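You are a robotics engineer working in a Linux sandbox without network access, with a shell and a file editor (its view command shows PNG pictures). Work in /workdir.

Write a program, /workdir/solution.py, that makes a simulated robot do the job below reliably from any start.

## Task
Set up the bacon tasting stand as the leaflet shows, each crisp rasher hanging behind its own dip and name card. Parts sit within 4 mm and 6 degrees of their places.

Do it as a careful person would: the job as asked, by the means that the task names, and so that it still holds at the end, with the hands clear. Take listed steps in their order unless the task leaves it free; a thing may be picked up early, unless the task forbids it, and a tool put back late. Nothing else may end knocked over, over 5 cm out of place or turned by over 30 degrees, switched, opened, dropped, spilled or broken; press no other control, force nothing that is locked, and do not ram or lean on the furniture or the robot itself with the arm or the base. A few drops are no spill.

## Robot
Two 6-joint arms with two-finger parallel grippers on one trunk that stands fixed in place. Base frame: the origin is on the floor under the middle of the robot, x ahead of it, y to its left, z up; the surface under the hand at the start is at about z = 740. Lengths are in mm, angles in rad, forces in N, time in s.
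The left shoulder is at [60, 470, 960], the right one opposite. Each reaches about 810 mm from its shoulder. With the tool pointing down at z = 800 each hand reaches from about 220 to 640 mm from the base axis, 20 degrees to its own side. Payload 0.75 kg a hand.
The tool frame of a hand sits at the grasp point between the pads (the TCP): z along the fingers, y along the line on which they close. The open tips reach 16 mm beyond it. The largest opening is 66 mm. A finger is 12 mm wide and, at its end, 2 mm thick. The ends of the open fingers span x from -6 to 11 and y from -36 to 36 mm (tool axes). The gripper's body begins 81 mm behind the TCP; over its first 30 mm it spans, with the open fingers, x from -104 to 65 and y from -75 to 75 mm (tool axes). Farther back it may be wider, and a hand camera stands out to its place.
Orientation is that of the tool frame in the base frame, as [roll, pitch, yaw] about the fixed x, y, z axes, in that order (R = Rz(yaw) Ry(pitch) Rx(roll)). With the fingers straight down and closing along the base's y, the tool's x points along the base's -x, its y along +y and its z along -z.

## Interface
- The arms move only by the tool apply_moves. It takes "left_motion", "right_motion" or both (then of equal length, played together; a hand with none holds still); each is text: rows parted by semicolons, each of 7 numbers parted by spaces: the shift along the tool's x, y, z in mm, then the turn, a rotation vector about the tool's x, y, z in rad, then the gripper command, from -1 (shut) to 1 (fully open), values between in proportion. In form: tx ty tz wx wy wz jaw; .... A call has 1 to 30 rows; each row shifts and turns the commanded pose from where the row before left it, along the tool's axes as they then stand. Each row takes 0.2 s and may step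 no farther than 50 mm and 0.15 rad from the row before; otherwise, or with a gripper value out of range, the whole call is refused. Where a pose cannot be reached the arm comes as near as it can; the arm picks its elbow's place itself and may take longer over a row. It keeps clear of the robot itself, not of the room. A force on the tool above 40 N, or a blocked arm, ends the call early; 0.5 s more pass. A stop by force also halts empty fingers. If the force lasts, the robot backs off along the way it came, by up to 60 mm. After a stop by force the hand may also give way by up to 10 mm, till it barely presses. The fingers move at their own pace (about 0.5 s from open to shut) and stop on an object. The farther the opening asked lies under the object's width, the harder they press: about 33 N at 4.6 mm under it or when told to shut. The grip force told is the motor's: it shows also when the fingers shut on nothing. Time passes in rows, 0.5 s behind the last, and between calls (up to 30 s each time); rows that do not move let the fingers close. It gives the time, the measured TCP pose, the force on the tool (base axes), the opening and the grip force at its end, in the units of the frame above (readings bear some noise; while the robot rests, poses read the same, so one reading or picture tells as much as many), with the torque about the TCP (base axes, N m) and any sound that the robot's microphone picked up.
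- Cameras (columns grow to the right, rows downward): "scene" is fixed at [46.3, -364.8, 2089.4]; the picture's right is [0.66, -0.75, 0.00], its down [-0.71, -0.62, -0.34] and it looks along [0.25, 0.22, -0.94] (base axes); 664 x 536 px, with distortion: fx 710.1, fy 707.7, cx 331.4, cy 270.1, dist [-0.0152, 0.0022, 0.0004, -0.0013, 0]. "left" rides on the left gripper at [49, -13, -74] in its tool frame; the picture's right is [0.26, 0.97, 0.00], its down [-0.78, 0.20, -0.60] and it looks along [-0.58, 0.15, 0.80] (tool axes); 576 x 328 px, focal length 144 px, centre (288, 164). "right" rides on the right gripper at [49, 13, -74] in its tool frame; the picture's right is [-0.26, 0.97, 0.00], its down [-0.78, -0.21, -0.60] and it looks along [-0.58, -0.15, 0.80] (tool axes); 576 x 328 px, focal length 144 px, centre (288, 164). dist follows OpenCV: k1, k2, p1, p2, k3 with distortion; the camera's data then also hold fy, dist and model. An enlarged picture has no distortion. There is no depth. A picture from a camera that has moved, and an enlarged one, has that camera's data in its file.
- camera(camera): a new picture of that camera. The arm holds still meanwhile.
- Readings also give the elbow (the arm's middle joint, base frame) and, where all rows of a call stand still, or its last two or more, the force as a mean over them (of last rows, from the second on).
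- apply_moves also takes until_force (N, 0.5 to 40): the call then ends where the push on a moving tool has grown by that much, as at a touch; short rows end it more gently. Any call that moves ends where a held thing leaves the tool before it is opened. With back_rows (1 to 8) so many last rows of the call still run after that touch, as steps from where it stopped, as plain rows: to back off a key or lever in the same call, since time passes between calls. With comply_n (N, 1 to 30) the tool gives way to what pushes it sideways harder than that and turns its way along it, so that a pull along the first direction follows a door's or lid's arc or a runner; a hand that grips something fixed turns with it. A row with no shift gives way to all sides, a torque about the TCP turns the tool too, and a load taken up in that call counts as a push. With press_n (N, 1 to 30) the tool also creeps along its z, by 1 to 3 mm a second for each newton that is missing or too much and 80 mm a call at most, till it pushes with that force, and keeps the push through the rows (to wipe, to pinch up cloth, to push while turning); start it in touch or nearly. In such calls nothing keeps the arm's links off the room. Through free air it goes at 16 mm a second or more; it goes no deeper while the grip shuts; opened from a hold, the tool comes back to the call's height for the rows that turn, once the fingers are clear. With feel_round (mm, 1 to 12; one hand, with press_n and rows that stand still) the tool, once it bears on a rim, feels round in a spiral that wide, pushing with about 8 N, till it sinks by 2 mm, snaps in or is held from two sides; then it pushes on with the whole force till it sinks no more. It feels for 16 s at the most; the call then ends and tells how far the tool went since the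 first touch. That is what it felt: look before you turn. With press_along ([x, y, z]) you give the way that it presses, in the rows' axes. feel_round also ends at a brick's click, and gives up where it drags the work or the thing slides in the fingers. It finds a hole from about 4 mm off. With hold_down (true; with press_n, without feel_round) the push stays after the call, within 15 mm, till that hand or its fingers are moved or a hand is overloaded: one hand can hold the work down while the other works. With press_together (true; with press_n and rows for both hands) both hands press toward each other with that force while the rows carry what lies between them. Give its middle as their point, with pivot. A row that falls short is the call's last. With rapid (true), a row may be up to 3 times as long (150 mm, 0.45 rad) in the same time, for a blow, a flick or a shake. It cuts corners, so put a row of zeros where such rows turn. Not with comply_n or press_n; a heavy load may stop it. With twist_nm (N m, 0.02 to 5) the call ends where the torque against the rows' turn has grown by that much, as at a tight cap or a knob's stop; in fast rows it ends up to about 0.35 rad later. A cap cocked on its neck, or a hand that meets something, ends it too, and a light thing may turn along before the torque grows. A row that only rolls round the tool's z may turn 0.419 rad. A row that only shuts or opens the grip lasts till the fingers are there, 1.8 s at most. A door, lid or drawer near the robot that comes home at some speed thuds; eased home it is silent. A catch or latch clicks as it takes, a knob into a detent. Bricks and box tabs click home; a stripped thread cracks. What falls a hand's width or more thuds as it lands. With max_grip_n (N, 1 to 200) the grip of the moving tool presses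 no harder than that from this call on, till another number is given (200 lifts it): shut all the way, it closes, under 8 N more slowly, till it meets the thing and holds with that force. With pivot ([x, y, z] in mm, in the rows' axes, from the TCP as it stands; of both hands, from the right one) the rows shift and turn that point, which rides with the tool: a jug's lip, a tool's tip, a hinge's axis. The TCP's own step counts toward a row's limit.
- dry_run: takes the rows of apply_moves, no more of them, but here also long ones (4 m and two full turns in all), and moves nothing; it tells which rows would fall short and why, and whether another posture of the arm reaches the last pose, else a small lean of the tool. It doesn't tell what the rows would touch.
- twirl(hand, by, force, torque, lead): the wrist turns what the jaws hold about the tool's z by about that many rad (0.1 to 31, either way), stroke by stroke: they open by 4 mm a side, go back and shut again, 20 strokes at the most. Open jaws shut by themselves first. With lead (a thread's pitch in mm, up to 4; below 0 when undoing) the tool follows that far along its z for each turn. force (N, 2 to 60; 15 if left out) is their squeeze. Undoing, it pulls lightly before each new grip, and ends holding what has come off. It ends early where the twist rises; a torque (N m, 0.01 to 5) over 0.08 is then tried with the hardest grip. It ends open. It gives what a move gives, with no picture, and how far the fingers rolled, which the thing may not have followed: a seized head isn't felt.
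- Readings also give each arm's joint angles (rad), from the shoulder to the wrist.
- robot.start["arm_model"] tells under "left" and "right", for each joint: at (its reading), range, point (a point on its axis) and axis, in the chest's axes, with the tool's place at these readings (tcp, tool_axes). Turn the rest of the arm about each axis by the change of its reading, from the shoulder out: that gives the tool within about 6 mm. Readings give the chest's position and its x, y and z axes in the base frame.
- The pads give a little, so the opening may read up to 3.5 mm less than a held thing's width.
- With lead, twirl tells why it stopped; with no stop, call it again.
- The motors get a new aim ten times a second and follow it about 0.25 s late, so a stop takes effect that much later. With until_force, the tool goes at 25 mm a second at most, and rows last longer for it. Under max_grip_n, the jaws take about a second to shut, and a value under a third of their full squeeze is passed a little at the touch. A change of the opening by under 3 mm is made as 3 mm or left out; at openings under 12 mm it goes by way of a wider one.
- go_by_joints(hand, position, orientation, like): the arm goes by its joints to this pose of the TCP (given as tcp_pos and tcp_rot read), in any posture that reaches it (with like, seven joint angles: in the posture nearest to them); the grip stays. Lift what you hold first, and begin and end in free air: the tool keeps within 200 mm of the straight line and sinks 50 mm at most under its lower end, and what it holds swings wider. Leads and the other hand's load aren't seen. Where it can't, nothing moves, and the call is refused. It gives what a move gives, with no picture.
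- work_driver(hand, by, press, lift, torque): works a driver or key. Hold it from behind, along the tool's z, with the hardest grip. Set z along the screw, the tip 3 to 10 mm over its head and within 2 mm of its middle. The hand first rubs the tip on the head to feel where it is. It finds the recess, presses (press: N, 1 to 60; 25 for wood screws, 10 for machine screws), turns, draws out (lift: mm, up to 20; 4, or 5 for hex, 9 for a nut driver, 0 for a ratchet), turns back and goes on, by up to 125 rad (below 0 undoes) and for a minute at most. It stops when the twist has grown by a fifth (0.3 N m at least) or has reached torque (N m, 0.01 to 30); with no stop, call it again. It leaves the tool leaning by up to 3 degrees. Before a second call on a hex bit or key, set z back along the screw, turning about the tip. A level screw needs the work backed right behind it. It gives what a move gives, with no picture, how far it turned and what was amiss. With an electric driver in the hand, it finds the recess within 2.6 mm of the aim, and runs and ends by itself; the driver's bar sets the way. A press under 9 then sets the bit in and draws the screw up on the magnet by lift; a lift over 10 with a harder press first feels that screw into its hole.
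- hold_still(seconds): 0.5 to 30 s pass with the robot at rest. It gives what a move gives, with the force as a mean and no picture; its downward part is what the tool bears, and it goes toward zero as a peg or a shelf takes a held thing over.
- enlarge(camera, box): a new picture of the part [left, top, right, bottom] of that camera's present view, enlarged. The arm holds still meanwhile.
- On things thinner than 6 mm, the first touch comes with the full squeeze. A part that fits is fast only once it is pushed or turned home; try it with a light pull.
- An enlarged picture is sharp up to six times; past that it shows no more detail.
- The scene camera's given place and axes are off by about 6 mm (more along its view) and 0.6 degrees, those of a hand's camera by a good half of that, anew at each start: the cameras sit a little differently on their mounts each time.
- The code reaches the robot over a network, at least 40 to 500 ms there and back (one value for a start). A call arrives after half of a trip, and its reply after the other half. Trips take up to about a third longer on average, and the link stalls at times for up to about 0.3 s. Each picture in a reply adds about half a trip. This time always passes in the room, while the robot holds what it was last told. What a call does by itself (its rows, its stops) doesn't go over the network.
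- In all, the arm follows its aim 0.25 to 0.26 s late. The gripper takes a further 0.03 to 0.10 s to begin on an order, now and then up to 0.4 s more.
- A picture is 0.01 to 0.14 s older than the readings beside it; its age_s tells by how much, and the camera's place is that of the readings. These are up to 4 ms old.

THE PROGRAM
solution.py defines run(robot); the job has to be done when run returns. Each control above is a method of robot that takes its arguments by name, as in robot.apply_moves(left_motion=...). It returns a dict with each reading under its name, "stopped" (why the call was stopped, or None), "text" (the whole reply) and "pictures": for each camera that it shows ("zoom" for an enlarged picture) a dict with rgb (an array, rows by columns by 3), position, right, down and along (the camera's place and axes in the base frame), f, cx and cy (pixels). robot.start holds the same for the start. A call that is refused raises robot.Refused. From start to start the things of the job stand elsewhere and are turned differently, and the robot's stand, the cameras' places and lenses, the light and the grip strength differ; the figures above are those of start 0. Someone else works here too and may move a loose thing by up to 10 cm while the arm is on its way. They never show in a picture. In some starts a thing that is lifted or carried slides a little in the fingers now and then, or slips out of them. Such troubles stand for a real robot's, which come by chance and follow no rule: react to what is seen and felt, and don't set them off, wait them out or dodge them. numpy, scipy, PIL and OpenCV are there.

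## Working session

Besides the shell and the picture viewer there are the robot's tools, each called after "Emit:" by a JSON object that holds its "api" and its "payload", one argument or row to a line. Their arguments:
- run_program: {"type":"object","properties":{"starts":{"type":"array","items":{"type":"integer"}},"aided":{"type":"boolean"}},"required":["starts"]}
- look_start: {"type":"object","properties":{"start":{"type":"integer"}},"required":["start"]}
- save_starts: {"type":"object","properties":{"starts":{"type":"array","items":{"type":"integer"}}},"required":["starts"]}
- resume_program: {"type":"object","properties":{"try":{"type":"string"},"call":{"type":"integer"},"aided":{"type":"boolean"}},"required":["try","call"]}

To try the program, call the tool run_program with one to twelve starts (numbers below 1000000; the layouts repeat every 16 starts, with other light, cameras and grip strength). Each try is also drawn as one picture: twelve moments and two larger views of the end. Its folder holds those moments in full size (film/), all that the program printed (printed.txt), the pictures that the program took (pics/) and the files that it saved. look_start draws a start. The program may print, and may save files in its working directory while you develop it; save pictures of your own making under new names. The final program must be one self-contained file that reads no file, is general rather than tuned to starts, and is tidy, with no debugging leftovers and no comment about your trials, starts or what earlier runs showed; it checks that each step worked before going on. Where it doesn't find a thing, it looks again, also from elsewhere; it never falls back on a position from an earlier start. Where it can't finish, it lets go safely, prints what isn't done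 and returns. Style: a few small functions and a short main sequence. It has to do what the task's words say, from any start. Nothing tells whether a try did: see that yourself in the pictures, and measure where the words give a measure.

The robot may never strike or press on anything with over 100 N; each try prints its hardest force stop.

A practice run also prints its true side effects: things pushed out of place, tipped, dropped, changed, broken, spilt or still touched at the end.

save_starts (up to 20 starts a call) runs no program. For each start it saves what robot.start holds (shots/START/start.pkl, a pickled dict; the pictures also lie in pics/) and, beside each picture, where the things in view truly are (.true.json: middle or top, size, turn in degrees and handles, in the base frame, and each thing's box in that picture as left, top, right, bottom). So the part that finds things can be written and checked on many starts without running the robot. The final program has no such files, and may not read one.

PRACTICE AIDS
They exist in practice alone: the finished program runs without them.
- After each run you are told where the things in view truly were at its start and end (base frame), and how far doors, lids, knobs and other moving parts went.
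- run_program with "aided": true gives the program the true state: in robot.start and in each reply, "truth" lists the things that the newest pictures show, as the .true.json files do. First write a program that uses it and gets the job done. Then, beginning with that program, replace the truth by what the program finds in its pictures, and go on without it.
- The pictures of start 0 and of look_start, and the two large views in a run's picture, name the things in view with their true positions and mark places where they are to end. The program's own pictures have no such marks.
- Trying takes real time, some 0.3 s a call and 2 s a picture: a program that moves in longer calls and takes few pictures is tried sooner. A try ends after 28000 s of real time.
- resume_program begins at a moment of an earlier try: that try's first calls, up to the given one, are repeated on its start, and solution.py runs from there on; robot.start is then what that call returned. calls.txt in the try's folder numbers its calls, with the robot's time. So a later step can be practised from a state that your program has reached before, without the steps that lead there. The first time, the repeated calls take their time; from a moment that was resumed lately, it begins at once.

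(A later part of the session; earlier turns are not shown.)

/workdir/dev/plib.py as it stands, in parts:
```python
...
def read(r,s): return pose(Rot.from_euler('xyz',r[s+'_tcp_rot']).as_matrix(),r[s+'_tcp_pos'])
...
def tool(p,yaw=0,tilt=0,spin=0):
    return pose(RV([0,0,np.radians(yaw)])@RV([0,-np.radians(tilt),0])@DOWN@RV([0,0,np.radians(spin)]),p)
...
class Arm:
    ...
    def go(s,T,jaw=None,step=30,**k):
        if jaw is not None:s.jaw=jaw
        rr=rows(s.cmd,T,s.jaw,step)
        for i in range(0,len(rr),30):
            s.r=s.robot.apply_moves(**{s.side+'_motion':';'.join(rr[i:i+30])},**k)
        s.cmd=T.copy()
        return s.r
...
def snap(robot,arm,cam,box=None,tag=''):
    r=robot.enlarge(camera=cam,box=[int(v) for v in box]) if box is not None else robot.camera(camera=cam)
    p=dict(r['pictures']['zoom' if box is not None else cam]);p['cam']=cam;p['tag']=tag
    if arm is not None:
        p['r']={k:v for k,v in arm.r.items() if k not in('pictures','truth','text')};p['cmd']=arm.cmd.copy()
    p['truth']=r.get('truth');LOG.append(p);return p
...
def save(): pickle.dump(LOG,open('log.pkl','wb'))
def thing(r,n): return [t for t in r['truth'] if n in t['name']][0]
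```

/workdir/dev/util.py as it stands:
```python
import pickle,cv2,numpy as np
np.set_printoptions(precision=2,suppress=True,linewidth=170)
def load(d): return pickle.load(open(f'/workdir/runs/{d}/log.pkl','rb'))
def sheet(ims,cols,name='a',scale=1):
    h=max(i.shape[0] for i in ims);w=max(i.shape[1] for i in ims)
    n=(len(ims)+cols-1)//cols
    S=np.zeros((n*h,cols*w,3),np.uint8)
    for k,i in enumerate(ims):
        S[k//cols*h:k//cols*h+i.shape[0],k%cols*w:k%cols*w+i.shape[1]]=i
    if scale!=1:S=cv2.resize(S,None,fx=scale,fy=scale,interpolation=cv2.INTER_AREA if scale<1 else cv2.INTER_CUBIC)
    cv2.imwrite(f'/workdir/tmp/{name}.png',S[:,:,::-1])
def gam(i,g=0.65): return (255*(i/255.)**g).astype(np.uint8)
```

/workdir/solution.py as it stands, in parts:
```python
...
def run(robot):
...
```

View /workdir/tmp/a.png

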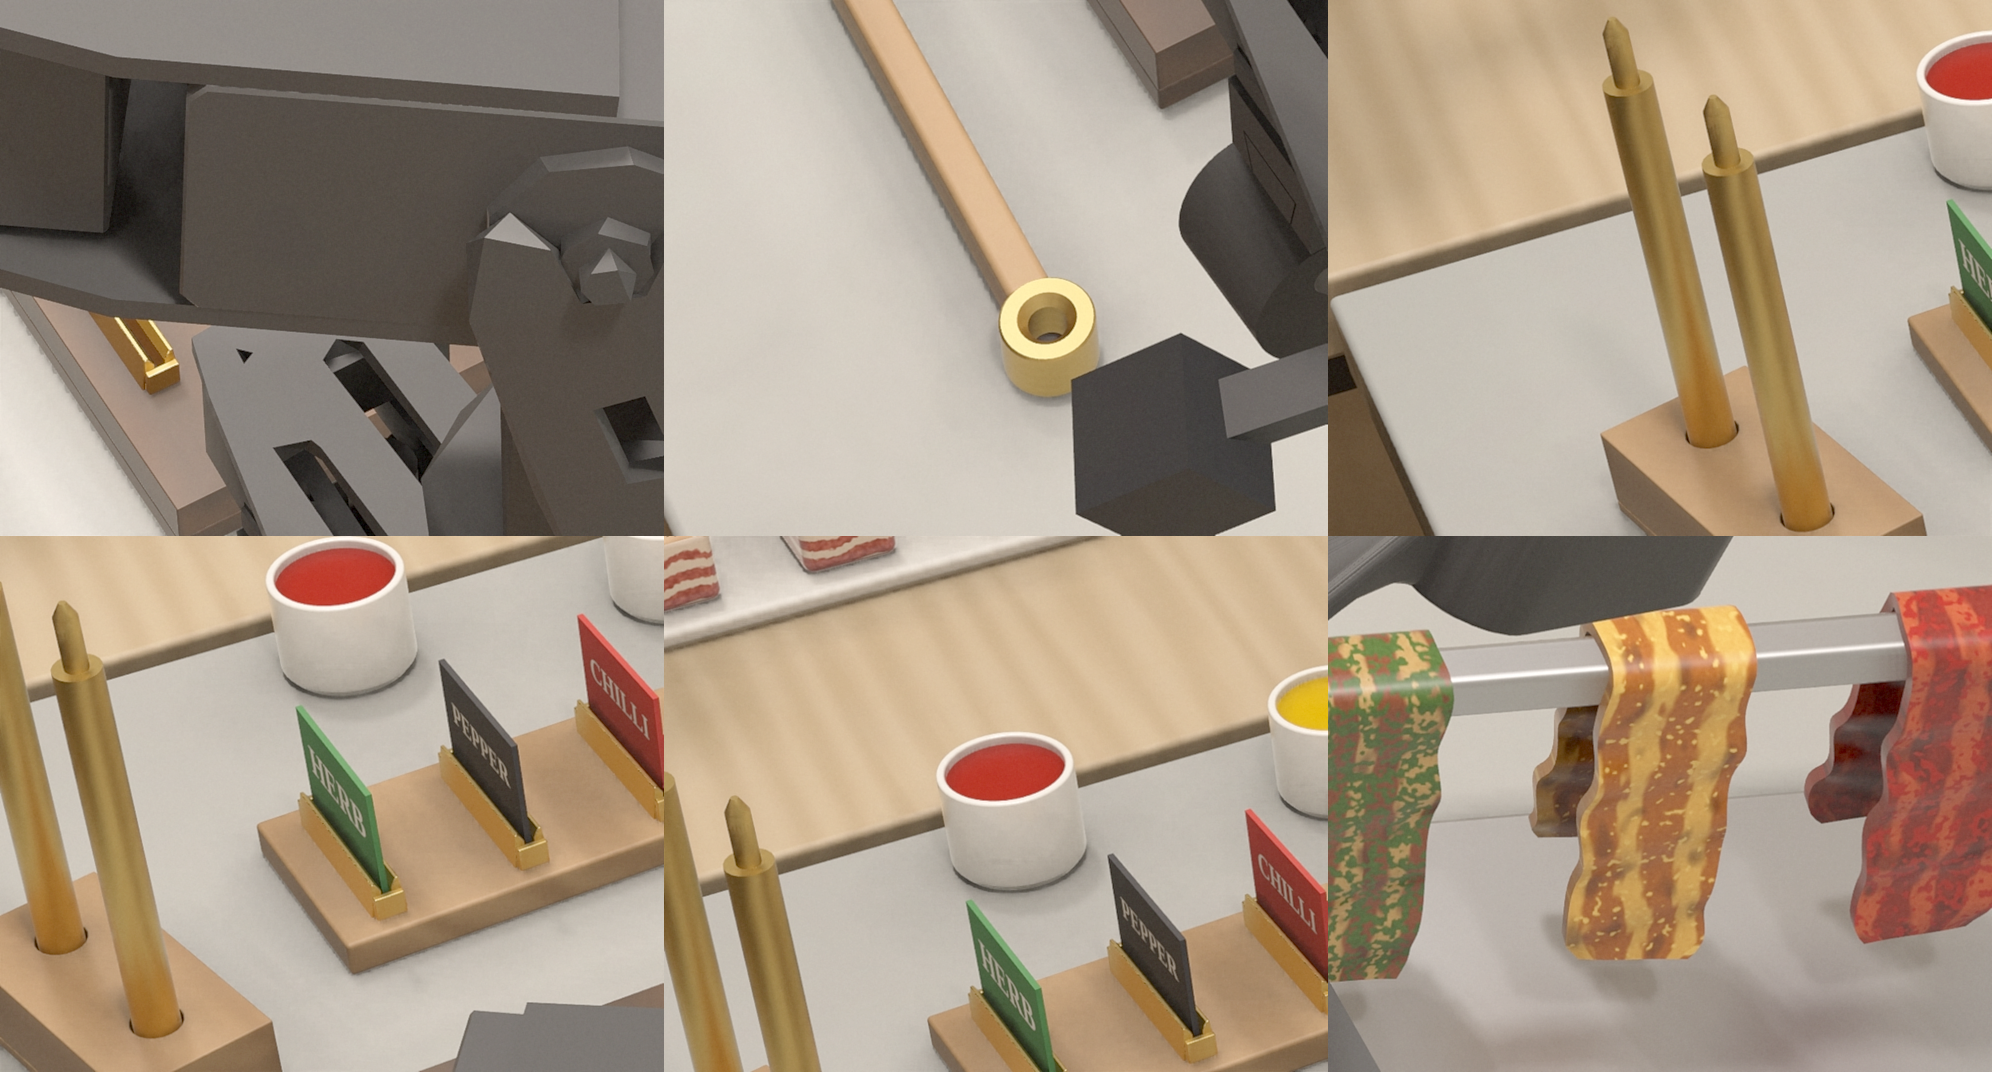

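```bash
cd /workdir/dev; cat >> util.py <<'E'
def proj(p,P):
    d=np.atleast_2d(P)-p['position'];z=d@p['along']
    return np.stack([d@p['right']/z*p['f']+p['cx'],d@p['down']/z*p['f']+p['cy']],1)
def ray(p,uv):
    uv=np.atleast_2d(uv).astype(float)
    return p['along']+np.outer((uv[:,0]-p['cx'])/p['f'],p['right'])+np.outer((uv[:,1]-p['cy'])/p['f'],p['down'])
def onz(p,uv,z):
    d=ray(p,uv);return p['position']+d*((z-p['position'][2])/d[:,2])[:,None]
def rect(p,c,yaw,z,xr,yr,s,grid=10):
    y=np.radians(yaw);ex=np.array([np.cos(y),np.sin(y),0]);ey=np.array([-np.sin(y),np.cos(y),0])
    X,Y=np.meshgrid(np.arange(xr[0],xr[1],1/s),np.arange(yr[1],yr[0],-1/s))
    P=np.array([c[0],c[1],z])+X.reshape(-1,1)*ex+Y.reshape(-1,1)*ey
    uv=proj(p,P).astype(np.float32).reshape(*X.shape,2)
    im=gam(cv2.remap(p['rgb'],uv[...,0],uv[...,1],cv2.INTER_CUBIC))
    if grid:
        for x in range(int(np.ceil(xr[0]/grid))*grid,xr[1],grid):
            for yy in range(int(np.ceil(yr[0]/grid))*grid,yr[1],grid):
                cv2.circle(im,(int((x-xr[0])*s),int((yr[1]-yy)*s)),1,(0,255,255) if x and yy else (255,0,255),-1)
    return im
E
python3 - <<'E'
from util import *
L=load('005_start0')
a=rect(L[1],[418,-85],-86,760,(-210,210),(-100,100),3.2)
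b=rect(L[4],[418,-85],-86,760,(60,200),(-95,95),4.5)
L2=L
S=np.zeros((a.shape[0]+b.shape[0],a.shape[1],3),np.uint8);S[:a.shape[0]]=a;S[a.shape[0]:,:b.shape[1]]=b
for k,i in enumerate((22,23)):
    c=gam(L[i]['rgb']);S[a.shape[0]+330*k:a.shape[0]+330*k+328,700:700+576]=c
sheet([S],1)
E
```

```text
(no output)
```

View /workdir/tmp/a.png

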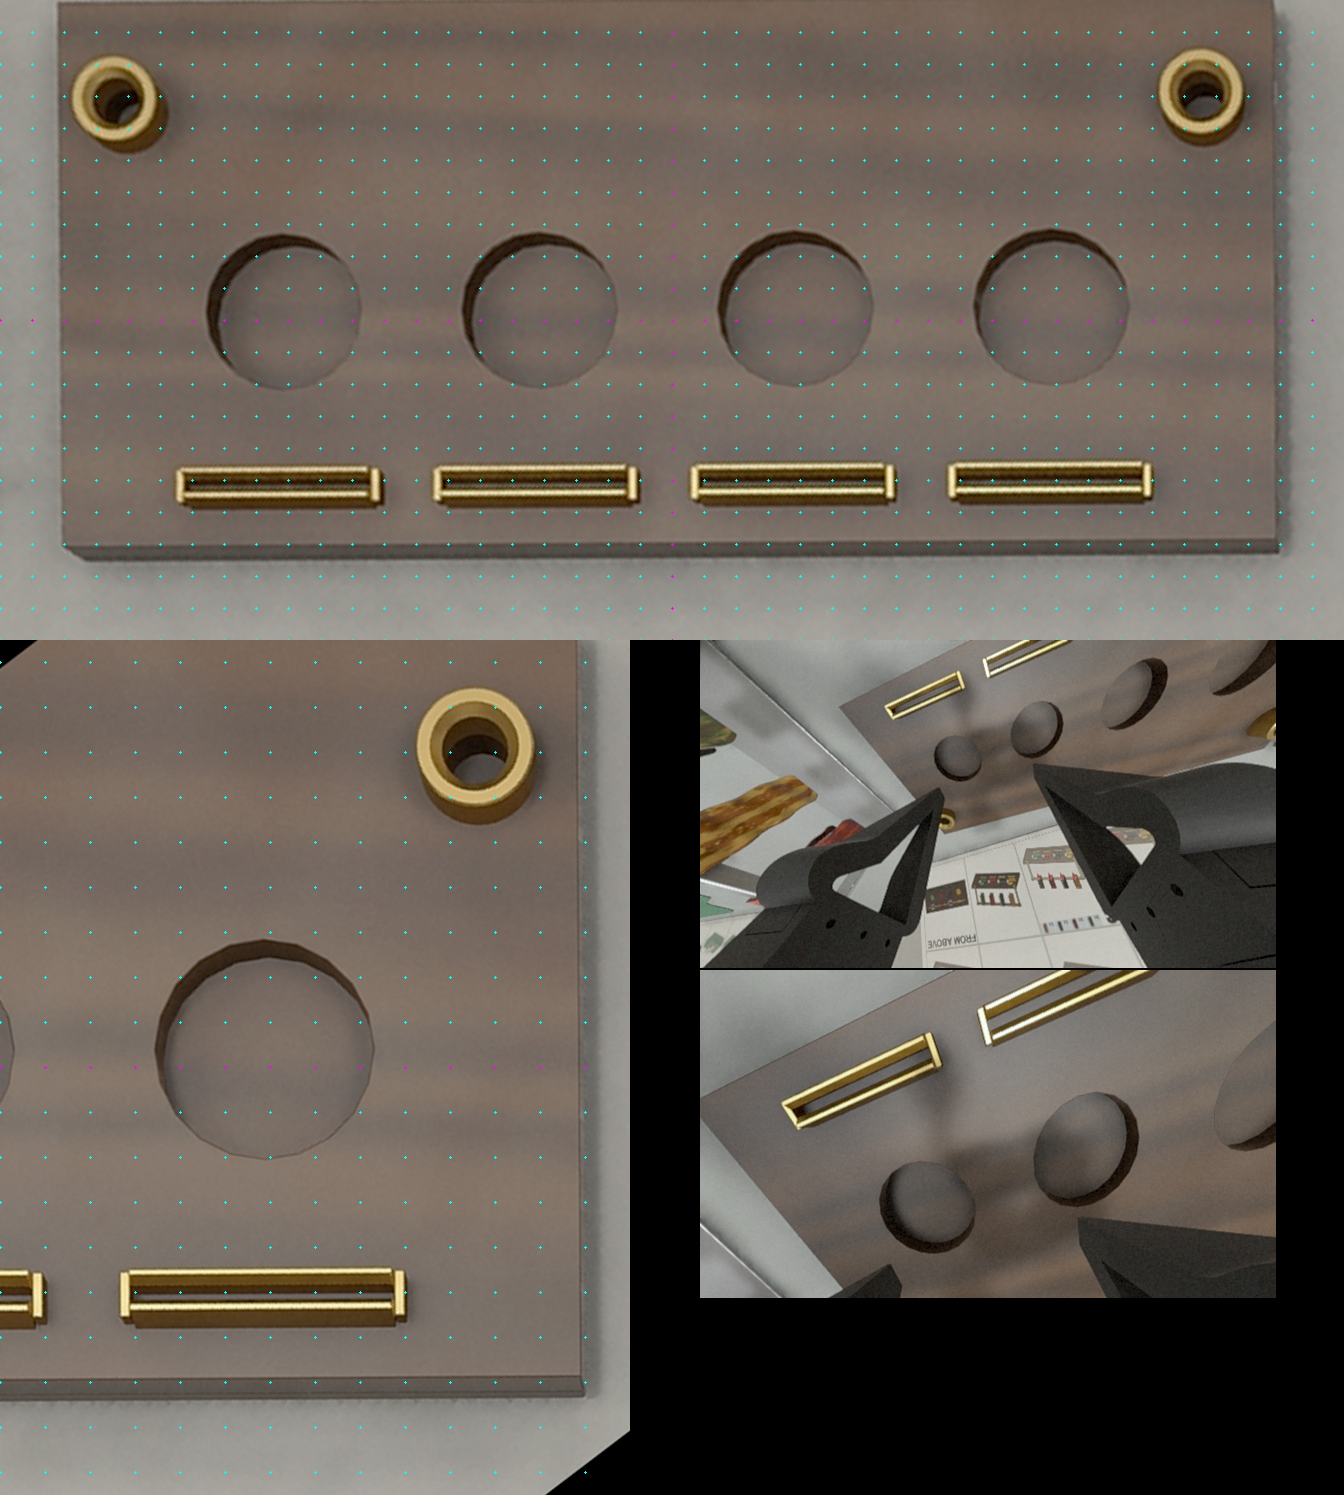

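```bash
cd /workdir/dev; cat > fit0.py <<'E'
from util import *
from scipy.spatial.transform import Rotation as Rot
from scipy.optimize import least_squares
def pose(R,p):
    T=np.eye(4);T[:3,:3]=R;T[:3,3]=p;return T
def RV(v): return Rot.from_rotvec(v).as_matrix()
def rv(R): return Rot.from_matrix(R).as_rotvec()
inv=np.linalg.inv
def app(T,P): return P@T[:3,:3].T+T[:3,3]
def camT(p):
    R=np.stack([p['right'],p['down'],p['along']],1);u,s,v=np.linalg.svd(R);return pose(u@v,p['position'])
def pix(p,Q): return Q[...,:2]/Q[...,2:]*p['f']+[p['cx']+OFF,p['cy']+OFF]
OFF=-0.5
DARK=np.array([-1,-1,-1])/3**.5;LIGHT=-DARK;BRASS=np.array([.7,.6,-1.]);BRASS/=np.linalg.norm(BRASS)
G0=dict(H=20,wy=-12,wr=24.2,wd=10,sx=169,sy=50,so=13,sc=10,cy=-68,cz=32,cl=31.5,cw=5,sz=36,wx=80)
def seg(a,b,inward,w,n):
    t=(np.arange(n)+.5)[:,None]/n;P=np.array(a,float)*(1-t)+np.array(b,float)*t
    d=np.subtract(b,a,dtype=float);d/=np.linalg.norm(d)
    return np.hstack([P,np.tile(d,(n,1)),np.tile(inward,(n,1)),np.tile(w,(n,1))])
def circ(c,r,w,n):
    a=np.arange(n)*2*np.pi/n;u=np.stack([np.cos(a),np.sin(a),0*a],1)
    return np.hstack([c+r*u,np.stack([-u[:,1],u[:,0],0*a],1),-u,np.tile(w,(n,1))])
def stand(g,eye):
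    E=[];H=g['H']
    cs=[(-190,-85),(190,-85),(190,85),(-190,85)]
    for i in range(4):
        a,b=np.array(cs[i],float),np.array(cs[(i+1)%4],float);d=(b-a)/np.linalg.norm(b-a);n=np.array([-d[1],d[0]])
        z=H if (eye[:2]-a)@n>0 else 0
        if z==H: E.append(seg([*a,z],[*b,z],[*n,0],DARK,int(np.linalg.norm(b-a)/5)))
    for k in(-1.5,-.5,.5,1.5):
        x=k*g['wx']
        c=circ(np.array([x,g['wy'],H]),g['wr'],DARK,36)
        v=eye-c[:,:3];m=np.sum(v*c[:,6:9],1)/v[:,2]>0.12
        m=np.sum((eye-circ(np.array([k*80,-12,20]),24,DARK,36)[:,:3])*c[:,6:9],1)/(eye[2]-20)>0.15
        E.append(c[m]);c=circ(np.array([x,g['wy'],H-g['wd']]),g['wr'],LIGHT,36);E.append(c[m])
        l,w,y,z=g['cl'],g['cw'],g['cy'],g['cz']
        for s in(-1,1):
            if s*(eye[1]+68)<5:E.append(seg([x-l+3,y+s*w,z],[x+l-3,y+s*w,z],[0,-s,0],LIGHT,12))
            if s*(eye[0]-k*80)<31:E.append(seg([x+s*l,y-w+1,z],[x+s*l,y+w-1,z],[-s,0,0],LIGHT,4))
    for s in(-1,1):
        c=np.array([s*g['sx'],g['sy'],g['sz']])
        E.append(circ(c,g['so'],LIGHT,24));E.append(circ(c,g['sc'],DARK,20))
    return np.vstack(E)
def feat(p):
    if 'F' not in p:p['F']=np.log(cv2.GaussianBlur(p['rgb'].astype(np.float32),(0,0),.8)+15)
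    return p['F']
def normals(p,X,E):
    Q=app(X,E[:,:3]);u=pix(p,Q);t=pix(p,app(X,E[:,:3]+.05*E[:,3:6]))-u;i=pix(p,app(X,E[:,:3]+.05*E[:,6:9]))-u
    n=np.stack([-t[:,1],t[:,0]],1);n/=np.linalg.norm(n,axis=1,keepdims=True)+1e-12;n*=np.sign(np.sum(n*i,1))[:,None]
    h,w=p['rgb'].shape[:2]
    ok=(Q[:,2]>10)&(u[:,0]>3)&(u[:,1]>3)&(u[:,0]<w-4)&(u[:,1]<h-4)
    return u,n,ok
def match(p,X,E,R):
    u,n,ok=normals(p,X,E);s=np.arange(-R-1,R+1.1,.5)
    S=(u[:,None]+n[:,None]*s[None,:,None]).astype(np.float32)
    I=cv2.remap(feat(p),S[...,0],S[...,1],cv2.INTER_CUBIC,borderMode=cv2.BORDER_REPLICATE)
    D=np.einsum('nsc,nc->ns',I[:,2:]-I[:,:-2],E[:,9:12]);s=s[1:-1]
    pk=(D[:,1:-1]>=D[:,2:])&(D[:,1:-1]>D[:,:-2])
    sc=np.where(pk,np.minimum(D[:,1:-1],.3)*np.exp(-.5*(s[1:-1]/R)**2),0);j=sc.argmax(1)+1;i=np.arange(len(E))
    a,b,c=D[i,j-1],D[i,j],D[i,j+1];off=s[j]+.25*(a-c)/np.minimum(a-2*b+c,-1e-9)
    return u+n*off[:,None],n,ok&(sc.max(1)>.06),ok
def twist(x,c): 
    R=RV(x[:3]);return pose(R,c-R@c+x[3:])
def refine(ps,X,model,radii=(8,6,4,3,2,2)):
    for R in radii:
        E=model(inv(X)[:3,3]);M=[match(p,X,E,R) for p in ps]
        def res(x):
            Y=twist(x,np.zeros(3))@X
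            return np.concatenate([np.sum((pix(p,app(Y,E[m[2],:3]))-m[0][m[2]])*m[1][m[2]],1) for p,m in zip(ps,M)]+[x[:3]*10,x[3:]/20])
        r=least_squares(res,np.zeros(6),loss='cauchy',f_scale=R/4,x_scale=[.01]*3+[1]*3,max_nfev=10)
        X=twist(r.x,np.zeros(3))@X
    return X,(np.abs(r.fun[:-6])<1).sum(),sum(m[3].sum() for m in M),np.median(np.abs(r.fun[:-6]))
def coarse(p,X,model,span,step,roll=0,top=5):
    E=model(inv(X)[:3,3]);u,n,ok=normals(p,X,E);E=E[ok];n=n[ok];Q=app(X,E[:,:3])
    sg=max(1,np.radians(step)*p['f']*.6)
    F=cv2.GaussianBlur(feat(p).sum(2)/3**.5,(0,0),sg);gx=cv2.Sobel(F,-1,1,0)/8*sg*2.5;gy=cv2.Sobel(F,-1,0,1)/8*sg*2.5
    g=np.arange(-span,span+.01,step);rs=np.arange(-roll,roll+.01,1.5) if roll else [0]
    W=np.radians(np.array([(a,b,c) for a in g for b in g for c in rs]))
    U=pix(p,np.einsum('kij,nj->kni',Rot.from_rotvec(W).as_matrix(),Q)).astype(np.float32)
    d=(cv2.remap(gx,U[...,0],U[...,1],1)*n[:,0]+cv2.remap(gy,U[...,0],U[...,1],1)*n[:,1])*np.sign(E[:,9])
    sc=np.clip(d,-.1,.3).mean(1);out=[]
    for k in np.argsort(-sc):
        if all(np.linalg.norm(W[k]-W[j])>np.radians(2*step) for j in out):out.append(k)
        if len(out)==top:break
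    return [pose(RV(W[k]),np.zeros(3))@X for k in out]
def draw(p,X,E,im=None,R=2):
    im=gam(p['rgb']) if im is None else im;q,n,g,ok=match(p,X,E,R);u,_,_=normals(p,X,E)
    for a,b,c in zip(u[ok],q[ok],g[ok]):
        cv2.circle(im,tuple((a*16).astype(int)),14,(0,255,0) if c and np.linalg.norm(a-b)<1 else (255,0,0),-1,cv2.LINE_AA,4)
    return im
if __name__=='__main__':
    import pickle
    sets=[]
    for run in('005_start0','005_start13'):
        L=load(run);t=[t for t in L[0]['truth'] if 'stand' in t['name']][0]
        S=pose(RV([0,0,np.radians(t['yaw'])]),[*t['centre'][:2],740])
        gs=[[L[i],L[i+1]] for i in range(14,30,2)]
        if run.endswith('t0'):gs.append(L[1:5])
        for ps in gs:
            X=inv(camT(ps[0]))@S;model=lambda e:stand(G0,e)
            c=coarse(ps[0],X,model,7,.7,6) if ps[0]['cam']!='scene' else coarse(ps[0],X,model,1.5,.1)
            best=max((refine(ps,refine(ps[:1],x,model)[0],model) for x in c),key=lambda r:r[1])
            print(run,best[1:]);sets.append([ps,best[0],S])
    pickle.dump(sets,open('../tmp/sets.pkl','wb'))
    sheet([draw(s[0][0],s[1],stand(G0,inv(s[1])[:3,3])) for s in sets[:8]],3)
E
time python3 fit0.py
```

```text
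005_start0 (np.int64(501), np.int64(708), np.float64(0.3125174755572172))
005_start0 (np.int64(521), np.int64(811), np.float64(0.32946101848555953))
005_start0 (np.int64(452), np.int64(602), np.float64(0.3828747252537972))
005_start0 (np.int64(200), np.int64(271), np.float64(0.2650317810268763))
005_start0 (np.int64(320), np.int64(501), np.float64(0.4256588213399169))
005_start0 (np.int64(360), np.int64(724), np.float64(0.39479124942486965))
005_start0 (np.int64(414), np.int64(488), np.float64(0.27274168523328324))
005_start0 (np.int64(378), np.int64(533), np.float64(0.32325175906520753))
005_start0 (np.int64(674), np.int64(905), np.float64(0.3119093970059142))
005_start13 (np.int64(548), np.int64(759), np.float64(0.35951639017392156))
005_start13 (np.int64(537), np.int64(809), np.float64(0.3082802901416145))
005_start13 (np.int64(471), np.int64(641), np.float64(0.30794069417588044))
005_start13 (np.int64(226), np.int64(310), np.float64(0.22139095906972778))
005_start13 (np.int64(327), np.int64(540), np.float64(0.4835419881105621))
005_start13 (np.int64(378), np.int64(746), np.float64(0.2902416278676174))
005_start13 (np.int64(425), np.int64(511), np.float64(0.28168539222424327))
005_start13 (np.int64(377), np.int64(566), np.float64(0.26591322018830577))
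real	0m17.947s
user	0m17.184s
sys	0m1.017s
```

View /workdir/tmp/a.png

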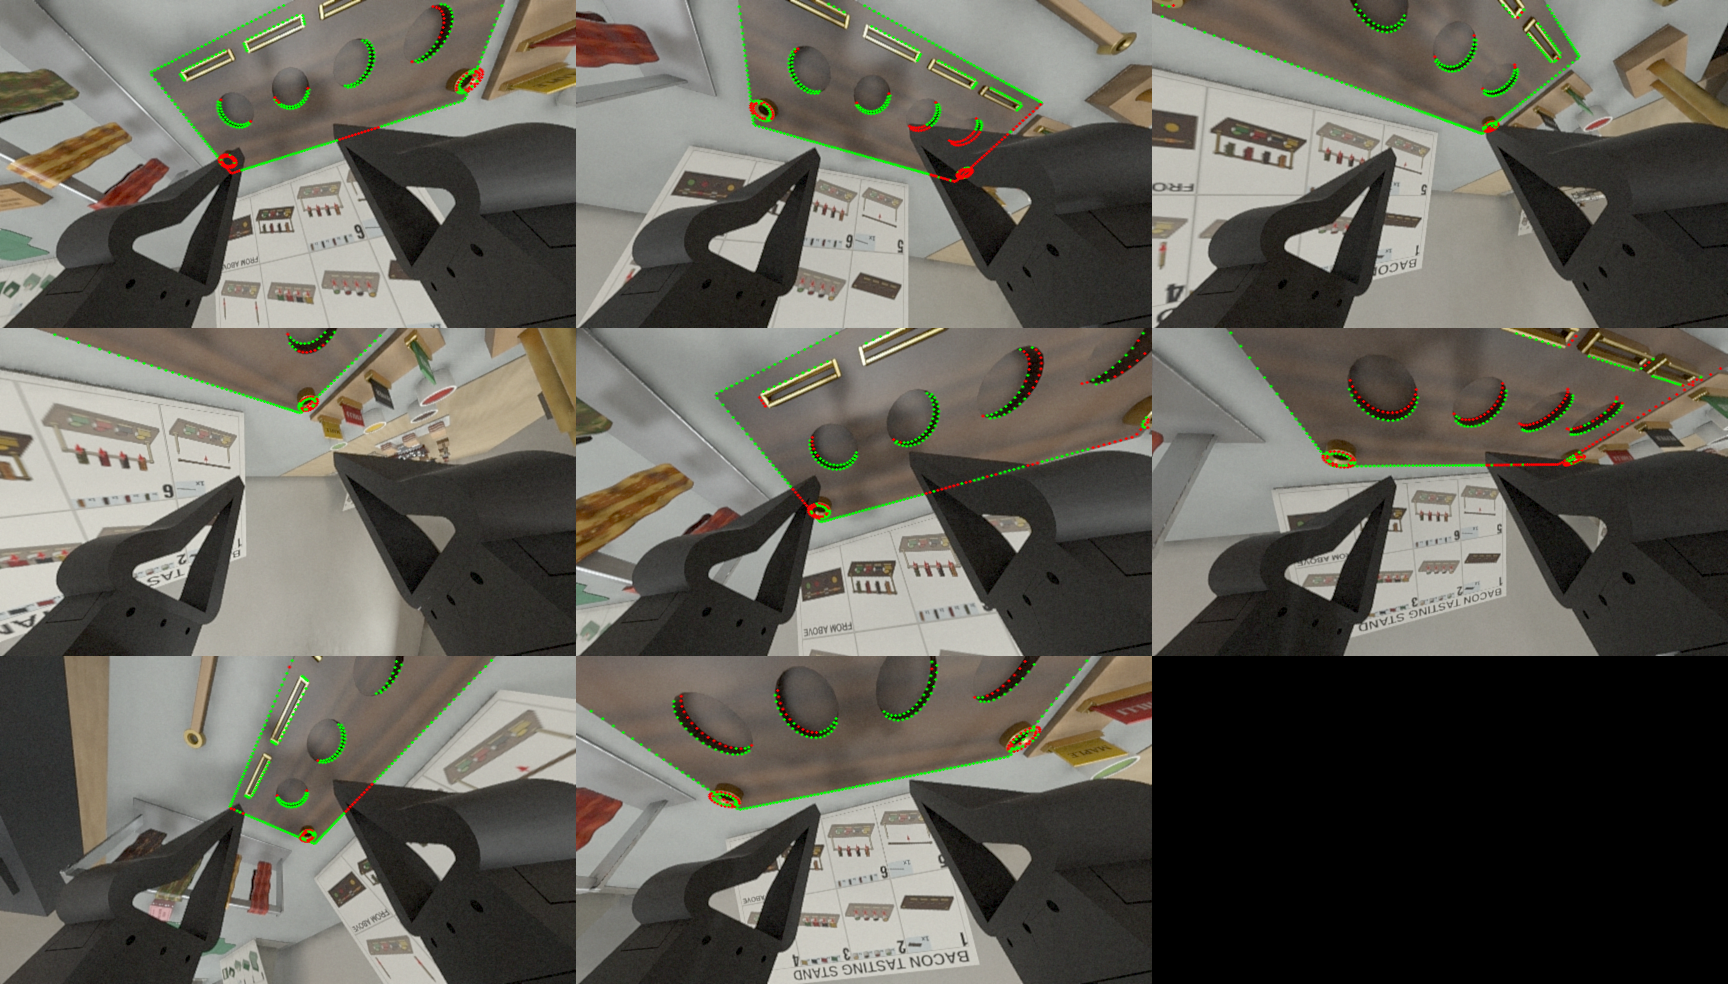

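```bash
cd /workdir/dev; cat > ba.py <<'E'
import fit0
from fit0 import *
sets=pickle.load(open('../tmp/sets.pkl','rb'))
g=dict(G0);keys=[k for k in g if k not in('sz',)]
for it,R in enumerate((4,3,2,2,1.5,1.5)):
    data=[]
    for ps,X,S in sets:
        eye=inv(X)[:3,3];E=stand(g,eye);data.append((eye,[match(p,X,E,R) for p in ps]))
    # linearise
    def res1(k,x,gg,off):
        fit0.OFF=off
        ps,X,S=sets[k];eye,M=data[k];E=stand(gg,eye);Y=twist(x,np.zeros(3))@X
        return np.concatenate([np.sum((pix(p,app(Y,E[m[2],:3]))-m[0][m[2]])*m[1][m[2]],1) for p,m in zip(ps,M)])
    off=fit0.OFF;n=len(keys)+1;J=[];r=[]
    for k in range(len(sets)):
        r0=res1(k,np.zeros(6),g,off);j=np.zeros((len(r0),n+6*len(sets)))
        for a,key in enumerate(keys): j[:,a]=(res1(k,np.zeros(6),{**g,key:g[key]+.01},off)-r0)/.01
        j[:,n-1]=(res1(k,np.zeros(6),g,off+.01)-r0)/.01
        for a in range(6): j[:,n+6*k+a]=(res1(k,np.eye(6)[a]*1e-4,g,off)-r0)/1e-4
        J.append(j);r.append(r0)
    J=np.vstack(J);r=np.concatenate(r);x=np.zeros(J.shape[1])
    for _ in range(10):
        w=1/(1+((r+J@x)/(R/4))**2);x=-np.linalg.solve(J.T@(J*w[:,None])+1e-6*np.eye(len(x)),J.T@(w*r))
    for a,key in enumerate(keys):g[key]+=x[a]
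    fit0.OFF=off+x[n-1]
    for k in range(len(sets)):sets[k][1]=twist(x[n+6*k:n+6*k+6],np.zeros(3))@sets[k][1]
    print({k:round(float(v),2) for k,v in g.items()},fit0.OFF,np.median(np.abs(r)))
for ps,X,S in sets:
    C=camT(ps[0]);Ct=S@inv(X)
    if ps[0]['cam']=='scene':print('scene',Ct[:3,3]-C[:3,3],np.degrees(rv(Ct[:3,:3]@C[:3,:3].T)));continue
    r=ps[0]['r'];T=pose(Rot.from_euler('xyz',r['right_tcp_rot']).as_matrix(),r['right_tcp_pos']);Tt=Ct@inv(C)@T
    print('dpos',Tt[:3,3]-T[:3,3],'drot',np.degrees(rv(Tt[:3,:3]@T[:3,:3].T)),'in tool',(inv(T)@Tt)[:3,3],np.degrees(rv(T[:3,:3].T@Tt[:3,:3])),np.array(r['right_joint angles']))
print(inv(T)@C*1000)
E
time python3 ba.py
```

```text
{'H': 21.16, 'wy': -11.98, 'wr': 23.99, 'wd': 12.43, 'sx': 167.88, 'sy': 49.8, 'so': 12.96, 'sc': 9.53, 'cy': -67.93, 'cz': 31.08, 'cl': 30.98, 'cw': 4.75, 'sz': 36.0, 'wx': 79.95} -0.7224143989806563 0.36835117354797897
{'H': 21.43, 'wy': -11.98, 'wr': 23.99, 'wd': 12.44, 'sx': 167.92, 'sy': 49.95, 'so': 13.01, 'sc': 9.56, 'cy': -67.88, 'cz': 31.07, 'cl': 31.05, 'cw': 4.79, 'sz': 36.0, 'wx': 79.96} -0.7452111315302006 0.20576537380026283
{'H': 21.48, 'wy': -11.98, 'wr': 23.99, 'wd': 12.42, 'sx': 167.92, 'sy': 49.98, 'so': 13.02, 'sc': 9.58, 'cy': -67.88, 'cz': 31.15, 'cl': 31.05, 'cw': 4.79, 'sz': 36.0, 'wx': 79.95} -0.7620339285214502 0.19340086967521383
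{'H': 21.5, 'wy': -11.98, 'wr': 23.99, 'wd': 12.42, 'sx': 167.92, 'sy': 49.98, 'so': 13.01, 'sc': 9.57, 'cy': -67.88, 'cz': 31.19, 'cl': 31.05, 'cw': 4.79, 'sz': 36.0, 'wx': 79.96} -0.7643769982811548 0.19159193638048944
{'H': 21.53, 'wy': -11.98, 'wr': 23.98, 'wd': 12.4, 'sx': 167.92, 'sy': 50.0, 'so': 13.02, 'sc': 9.59, 'cy': -67.88, 'cz': 31.24, 'cl': 31.05, 'cw': 4.79, 'sz': 36.0, 'wx': 79.95} -0.7850816926822496 0.18599494958685425
{'H': 21.54, 'wy': -11.98, 'wr': 23.98, 'wd': 12.41, 'sx': 167.93, 'sy': 50.0, 'so': 13.01, 'sc': 9.59, 'cy': -67.88, 'cz': 31.24, 'cl': 31.05, 'cw': 4.79, 'sz': 36.0, 'wx': 79.95} -0.7832915916707412 0.18333821979827272
dpos [-4.48  6.76  0.46] drot [ 1.35 -1.98 -0.3 ] in tool [ 4.49  6.76 -0.36] [-1.35 -1.98  0.27] [0.73 0.52 0.   1.39 0.01 1.23 0.72]
dpos [-5.16  5.69  0.21] drot [ 1.39 -2.16 -0.27] in tool [ 0.39  7.68 -0.14] [ 0.3  -2.55  0.24] [0.73 0.51 0.   1.39 0.01 1.22 0.04]
dpos [-5.74  5.71  3.67] drot [ 1.61 -1.9  -0.27] in tool [-2.13  8.09 -3.  ] [ 0.47 -2.46  0.06] [ 0.81  0.4   0.    1.64  0.05  0.66 -0.09]
dpos [-8.48  6.51  5.27] drot [ 1.98 -1.55  0.1 ] in tool [-3.43 10.71 -3.95] [-0.13 -2.51 -0.02] [ 0.89  0.44  0.    1.73 -0.06  0.17  0.07]
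dpos [-4.63  6.41  0.52] drot [ 1.28 -2.19 -0.18] in tool [ 4.6   6.44 -0.47] [-1.27 -2.2   0.17] [0.67 0.52 0.   1.6  0.01 1.01 0.66]
dpos [-8.6   8.5   3.67] drot [ 1.91 -1.32  0.6 ] in tool [ 0.95 11.69 -4.69] [-1.17 -2.09 -0.03] [ 0.71  0.33  0.    2.06 -0.35  0.25  0.51]
dpos [-3.93  7.91  0.29] drot [ 1.22 -2.11 -0.35] in tool [ 8.08  3.57 -0.17] [-2.29 -0.84  0.32] [0.73 0.35 0.   1.69 0.01 1.08 1.42]
dpos [-6.99  8.76  2.08] drot [ 1.85 -1.48  0.38] in tool [ 4.39  9.84 -3.71] [-1.61 -1.77  0.16] [ 0.85  0.55  0.    1.52 -0.29  0.8   0.85]
scene [-5.9  -3.74  3.23] [ 0.17  0.46 -0.3 ]
dpos [-8.65  3.72  2.41] drot [-1.   -2.28  3.5 ] in tool [ 8.64  3.75 -2.37] [ 0.99 -2.23 -3.53] [0.65 0.53 0.   1.38 0.01 1.23 0.64]
dpos [-6.69 -1.85  2.51] drot [-1.   -2.57  3.5 ] in tool [ 6.31  2.86 -2.55] [ 2.37 -1.31 -3.54] [ 0.65  0.52  0.    1.38  0.01  1.23 -0.04]
dpos [-7.82 -1.11  0.48] drot [-1.36 -3.08  3.36] in tool [ 5.12  5.27 -2.95] [ 1.45 -0.91 -4.43] [ 0.71  0.41  0.    1.64  0.12  0.66 -0.23]
dpos [-10.51   1.32  -1.22] drot [-1.47 -3.54  2.92] in tool [ 4.97  8.87 -3.2 ] [ 0.48 -1.14 -4.66] [ 0.8   0.44  0.    1.74  0.29  0.18 -0.33]
dpos [-8.99  3.54  2.55] drot [-0.99 -2.15  3.93] in tool [ 8.96  3.63 -2.54] [ 0.98 -2.09 -3.96] [0.58 0.55 0.   1.56 0.01 1.03 0.57]
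dpos [-11.67   3.95   0.51] drot [-1.42 -2.34  4.2 ] in tool [ 6.79  9.25 -4.51] [-0.08 -1.28 -4.85] [ 0.6   0.34  0.    2.04 -0.14  0.23  0.21]
dpos [-7.21  9.62  2.43] drot [-0.97 -2.09  3.7 ] in tool [11.71  2.85 -2.28] [-0.55 -2.17 -3.74] [0.63 0.36 0.   1.68 0.02 1.09 1.32]
dpos [-11.04   6.09   1.92] drot [-1.17 -2.16  4.  ] in tool [ 8.61  7.9  -5.12] [ 0.03 -1.88 -4.3 ] [ 0.76  0.54  0.    1.53 -0.26  0.78  0.75]
[[  -255.83   -775.53   -577.16  48968.04]
 [   966.72   -205.73   -152.06  12090.99]
 [    -0.82   -596.85    802.35 -74336.52]
 [     0.        0.        0.     1000.  ]]
real	0m5.085s
user	0m6.164s
sys	0m0.237s
```

```bash
cd /workdir/dev; cat > kin0.py <<'E'
import numpy as np
from scipy.spatial.transform import Rotation as Rot
def pose(R,p):
    T=np.eye(4);T[:3,:3]=R;T[:3,3]=p;return T
def rz(a): c,s=np.cos(a),np.sin(a);return np.array([[c,-s,0],[s,c,0],[0,0,1.]])
def ry(a): c,s=np.cos(a),np.sin(a);return np.array([[c,0,s],[0,1.,0],[-s,0,c]])
SG={'right':np.array([1,1,1,1,1,1.]),'left':np.array([-1,1,1,-1,1,-1.])}
def joints(r,side): return np.array(r[side+'_joint angles'])[[0,1,3,4,5,6]]*SG[side]
def shoulder(side): return np.array([60,470 if side=='left' else -470,960.])
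def fk(side,q,L=199.7):
    A=rz(q[0])@ry(q[1]);B=A@ry(q[2]);R=B@rz(q[3])@ry(q[4])@rz(q[5])
    return pose(R,shoulder(side)+A@[60,0,300]+B@[0,0,300]+L*R[:,2])
def ik(side,T,L=199.7):
    w=T[:3,3]-L*T[:3,2]-shoulder(side);a=np.hypot(60,300);d=np.linalg.norm(w)
    if d>=a+300: return None
    bend=np.arccos((d*d-a*a-9e4)/(600*a));q0=np.arctan2(w[1],w[0]);o=np.arctan2(60,300)
    q1=np.arctan2(np.hypot(w[0],w[1]),w[2])-np.arctan2(300*np.sin(bend),a+300*np.cos(bend))-o;q2=bend+o
    M=(rz(q0)@ry(q1+q2)).T@T[:3,:3]
    return np.array([q0,q1,q2,np.arctan2(M[1,2],M[0,2]),np.arccos(M[2,2]),np.arctan2(M[2,1],-M[2,0])])
if __name__=='__main__':
    import pickle,re
    np.set_printoptions(precision=4,suppress=True,linewidth=170)
    for s in (0,5,13):
        d=pickle.load(open(f'../shots/{s}/start.pkl','rb'))
        for side in('left','right'):
            m=d['arm_model'][side];T=pose(np.array(m['tool_axes']).T,np.array(m['tcp'])+[0,0,960])
            print(side,ik(side,T),np.array(m['at'])[[0,1,3,4,5,6]])
    np.set_printoptions(precision=0)
    import sys;sys.path.insert(0,'.');from plib import tool
    np.set_printoptions(precision=0)
    for l in open('../runs/004_start0/printed.txt').read().split('\n')[5:45]:
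        c=[float(x) for x in re.search(r'cmd \[(.*?)\]',l).group(1).split()];q=np.array(eval(re.search(r' q (\[.*?\])',l).group(1)))[[0,1,3,4,5,6]]
        qc=ik('right',tool(c));print(l[:6],(qc-[.64,.45,1.44,0,1.25,.64])*1000,(q-[.64,.45,1.44,0,1.25,.64])*1000,(qc-q)*1000)
E
python3 kin0.py
```

```text
left [-0.3823  0.1222  1.5914 -0.0013  1.4475 -0.3791] [0.3822 0.1239 1.5891 0.0016 1.4488 0.3782]
right [1.076  0.4196 1.0127 0.0019 1.7317 1.067 ] [1.0758 0.4213 1.0104 0.0026 1.7328 1.0662]
left [-0.6636 -0.0515  1.5533 -0.0003  1.6599 -0.6632] [ 0.6634 -0.0497  1.5513  0.0009  1.6609  0.6623]
right [ 0.929   0.3928  1.2128 -0.0001  1.5587  0.9234] [0.9289 0.3944 1.2106 0.0005 1.5596 0.9224]
left [-0.655   0.2007  1.4356 -0.0007  1.5267 -0.6513] [0.655  0.2025 1.4333 0.0012 1.5279 0.6505]
right [ 1.0602  0.3113  1.1073 -0.0005  1.744   1.0532] [1.0599 0.3135 1.1046 0.0002 1.745  1.0523]
far t  [  4. -50. 117.   0. -66.   4.] [  8. -52. 103.   9. -60.  11.] [-4.  2. 14. -9. -6. -7.]
zero t [  4. -50. 117.   0. -66.   4.] [  8. -50. 103.   9. -61.  11.] [-4.  0. 14. -9. -5. -7.]
zero t [  4. -50. 117.   0. -66.   4.] [  8. -50. 105.   9. -61.   9.] [-4.  0. 12. -9. -5. -5.]
zero t [  4. -50. 117.   0. -66.   4.] [  8. -50. 105.   9. -61.   9.] [-4.  0. 12. -9. -5. -5.]
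step0  [  2. -46. 111.   0. -64.   2.] [  8. -50. 105.   9. -61.   9.] [-6.  4.  6. -9. -3. -7.]
step0  [ -0. -42. 105.   0. -61.  -0.] [  8. -47. 105.   9. -61.   8.] [-8.  5.  0. -9. -0. -8.]
step0  [ -2. -38.  99.   0. -59.  -2.] [  6. -45. 105.   9. -61.   6.] [-8.  7. -6. -9.  2. -8.]
step0  [ -4. -35.  93.   0. -57.  -4.] [  2. -40.  99.   9. -56.   2.] [-6.  5. -6. -9. -1. -6.]
step0  [ -6. -31.  87.   0. -54.  -6.] [  1. -36.  92.   9. -53.   1.] [-7.  5. -5. -9. -1. -7.]
step0  [ -8. -27.  81.   0. -52.  -8.] [ -1. -33.  87.   9. -51.  -1.] [-7.  6. -6. -9. -1. -7.]
step0  [ -6. -31.  87.   0. -54.  -6.] [ -1. -33.  87.   9. -51.  -1.] [-5.  2. -0. -9. -3. -5.]
step0  [ -4. -35.  93.   0. -57.  -4.] [ -1. -33.  87.   9. -54.  -1.] [-3. -2.  6. -9. -3. -3.]
step0  [ -2. -38.  99.   0. -59.  -2.] [ -1. -33.  89.   9. -56.  -3.] [-1. -5. 10. -9. -3.  1.]
step0  [ -0. -42. 105.   0. -61.  -0.] [ -1. -33.  96.   9. -60.  -3.] [ 1. -9.  9. -9. -1.  3.]
step0  [  2. -46. 111.   0. -64.   2.] [ -1. -33. 103.   9. -61.  -3.] [  3. -13.   8.  -9.  -3.   5.]
step0  [  4. -50. 117.   0. -66.   4.] [  1. -35. 108.   9. -65.  -3.] [  3. -15.   9.  -9.  -1.   7.]
step1  [  6. -47. 113.   0. -64.   6.] [  2. -35. 110.   9. -67.   1.] [  4. -12.   3.  -9.   3.   5.]
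step1  [  9. -44. 108.   0. -63.   9.] [  4. -35. 110.   9. -65.   1.] [ 5. -9. -2. -9.  2.  8.]
step1  [ 11. -41. 104.   0. -61.  11.] [  8. -35. 110.   9. -63.   4.] [ 3. -6. -6. -9.  2.  7.]
step1  [ 14. -38.  99.   0. -59.  14.] [  8. -35. 110.   9. -63.   4.] [  6.  -3. -11.  -9.   4.  10.]
step1  [ 17. -36.  94.   0. -57.  17.] [  9. -35. 105.   9. -60.   4.] [  8.  -1. -11.  -9.   3.  13.]
step1  [ 19. -33.  90.   0. -55.  19.] [ 11. -35. 101.   9. -58.   8.] [  8.   2. -11.  -9.   3.  11.]
step1  [ 17. -36.  94.   0. -57.  17.] [ 13. -35.  98.   9. -60.   8.] [ 4. -1. -4. -9.  3.  9.]
step1  [ 14. -38.  99.   0. -59.  14.] [ 13. -35.  98.   9. -60.   8.] [ 1. -3.  1. -9.  1.  6.]
step1  [ 11. -41. 104.   0. -61.  11.] [ 13. -35. 101.   9. -63.   8.] [-2. -6.  3. -9.  2.  3.]
step1  [  9. -44. 108.   0. -63.   9.] [ 13. -35. 101.   9. -63.   8.] [-4. -9.  7. -9.  0.  1.]
step1  [  6. -47. 113.   0. -64.   6.] [  9. -35. 106.   9. -65.   8.] [ -3. -12.   7.  -9.   1.  -2.]
step1  [  4. -50. 117.   0. -66.   4.] [  8. -35. 108.   9. -67.   6.] [ -4. -15.   9.  -9.   1.  -2.]
step2  [  4. -52. 115.   0. -62.   4.] [  6. -35. 110.   9. -65.   2.] [ -2. -17.   5.  -9.   3.   2.]
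step2  [  4. -53. 113.   0. -58.   4.] [  6. -38. 110.   9. -61.   2.] [ -2. -15.   3.  -9.   3.   2.]
step2  [  4. -55. 110.   0. -53.   4.] [  6. -40. 110.   9. -56.   2.] [ -2. -15.   0.  -9.   3.   2.]
step2  [  4. -57. 108.   0. -49.   4.] [  6. -40. 110.   9. -54.   2.] [ -2. -17.  -2.  -9.   5.   2.]
step2  [  4. -59. 105.   0. -45.   4.] [  6. -43. 110.   9. -49.   2.] [ -2. -16.  -5.  -9.   4.   2.]
step2  [  4. -61. 103.   0. -41.   4.] [  6. -45. 110.   9. -42.   2.] [ -2. -16.  -7.  -9.   1.   2.]
step2  [  4. -59. 105.   0. -45.   4.] [  6. -45. 110.   9. -44.   2.] [ -2. -14.  -5.  -9.  -1.   2.]
step2  [  4. -57. 108.   0. -49.   4.] [  4. -45. 110.   9. -49.   2.] [ -0. -12.  -2.  -9.  -0.   2.]
step2  [  4. -55. 110.   0. -53.   4.] [  4. -45. 110.  10. -53.   2.] [ -0. -10.   0. -10.  -0.   2.]
step2  [  4. -53. 113.   0. -58.   4.] [  4. -45. 110.  10. -58.   2.] [ -0.  -8.   3. -10.   0.   2.]
step2  [  4. -52. 115.   0. -62.   4.] [  4. -45. 110.  10. -61.   2.] [ -0.  -7.   5. -10.  -1.   2.]
step2  [  4. -50. 117.   0. -66.   4.] [  4. -45. 110.  10. -67.   2.] [ -0.  -5.   7. -10.   1.   2.]
```

```bash
cd /workdir; sed -i 's/\[60,0,300\]/[59.55,0,300]/; s/hypot(60,300)/hypot(59.55,300)/; s/arctan2(60,300)/arctan2(59.55,300)/' dev/kin0.py
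(cat dev/plib.py; sed '/^if __name__/,$d' dev/kin0.py) > solution.py; cat >> solution.py <<'E'
def run(robot):
    rng=np.random.default_rng(0)
    a=Arm(robot,'right');b=Arm(robot,'left')
    a.go(tool([300,-620,1050]));b.go(tool([300,600,1050]))
    S=robot.start
    st=thing(S,'stand');c=np.array(st['centre'])
    snap(robot,a,'scene')
    for arm in(a,b):
        n=0;last=None
        arm.go(tool([400,-200 if arm is a else 200,1030]))
        while n<22:
            p=c+[rng.uniform(-130,40),rng.uniform(-220,160) if arm is a else rng.uniform(30,260),rng.uniform(90,260)]
            if p[1]>30:p[2]=max(p[2],980)
            if p[1]<-250:p[2]=max(p[2],930)
            sh=shoulder(arm.side);az=np.degrees(np.arctan2(p[1]-sh[1],p[0]-sh[0]))
            T=tool(p,az+rng.uniform(-25,25),rng.choice([0,0,10,25]),rng.uniform(-70,70))
            q=ik(arm.side,T)
            if q is None or q[2]<.55 or q[4]<.4 or q[1]>1.15 or abs(q[5])>2.6 or q[4]>2.1:continue
            sg=1 if arm is a else -1
            Cm=T@np.array([49,13*sg,-74,1]);al=T[:3,:3]@[-.58,-.15*sg,.8]
            hit=Cm[:3]+al*(760-Cm[2])/al[2];d=c-Cm[:3];d/=np.linalg.norm(d)
            if d@al<.8 or d@(T[:3,:3]@[-.78,-.21*sg,-.6])>-.2:continue
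            n+=1
            U=arm.cmd.copy();U[2,3]=max(U[2,3],990);arm.go(U);U=T.copy();U[2,3]=max(U[2,3],990)
            if ik(arm.side,U) is not None:arm.go(U)
            for k in range(3 if n%6==0 else 1):
                if k:
                    arm.go(fk(arm.side,q+(-1)**k*np.array([.04,-.03,.03,.06,.05,.08])))
                arm.go(T);arm.go(T)
                snap(robot,arm,arm.side,[0,0,576,328],'cal');snap(robot,arm,arm.side,[144,0,432,164],'cal')
        U=arm.cmd.copy();U[2,3]=1020;arm.go(U)
        arm.go(tool([300,-620 if arm is a else 600,1050]))
    save()
E
```

```text
(no output)
```

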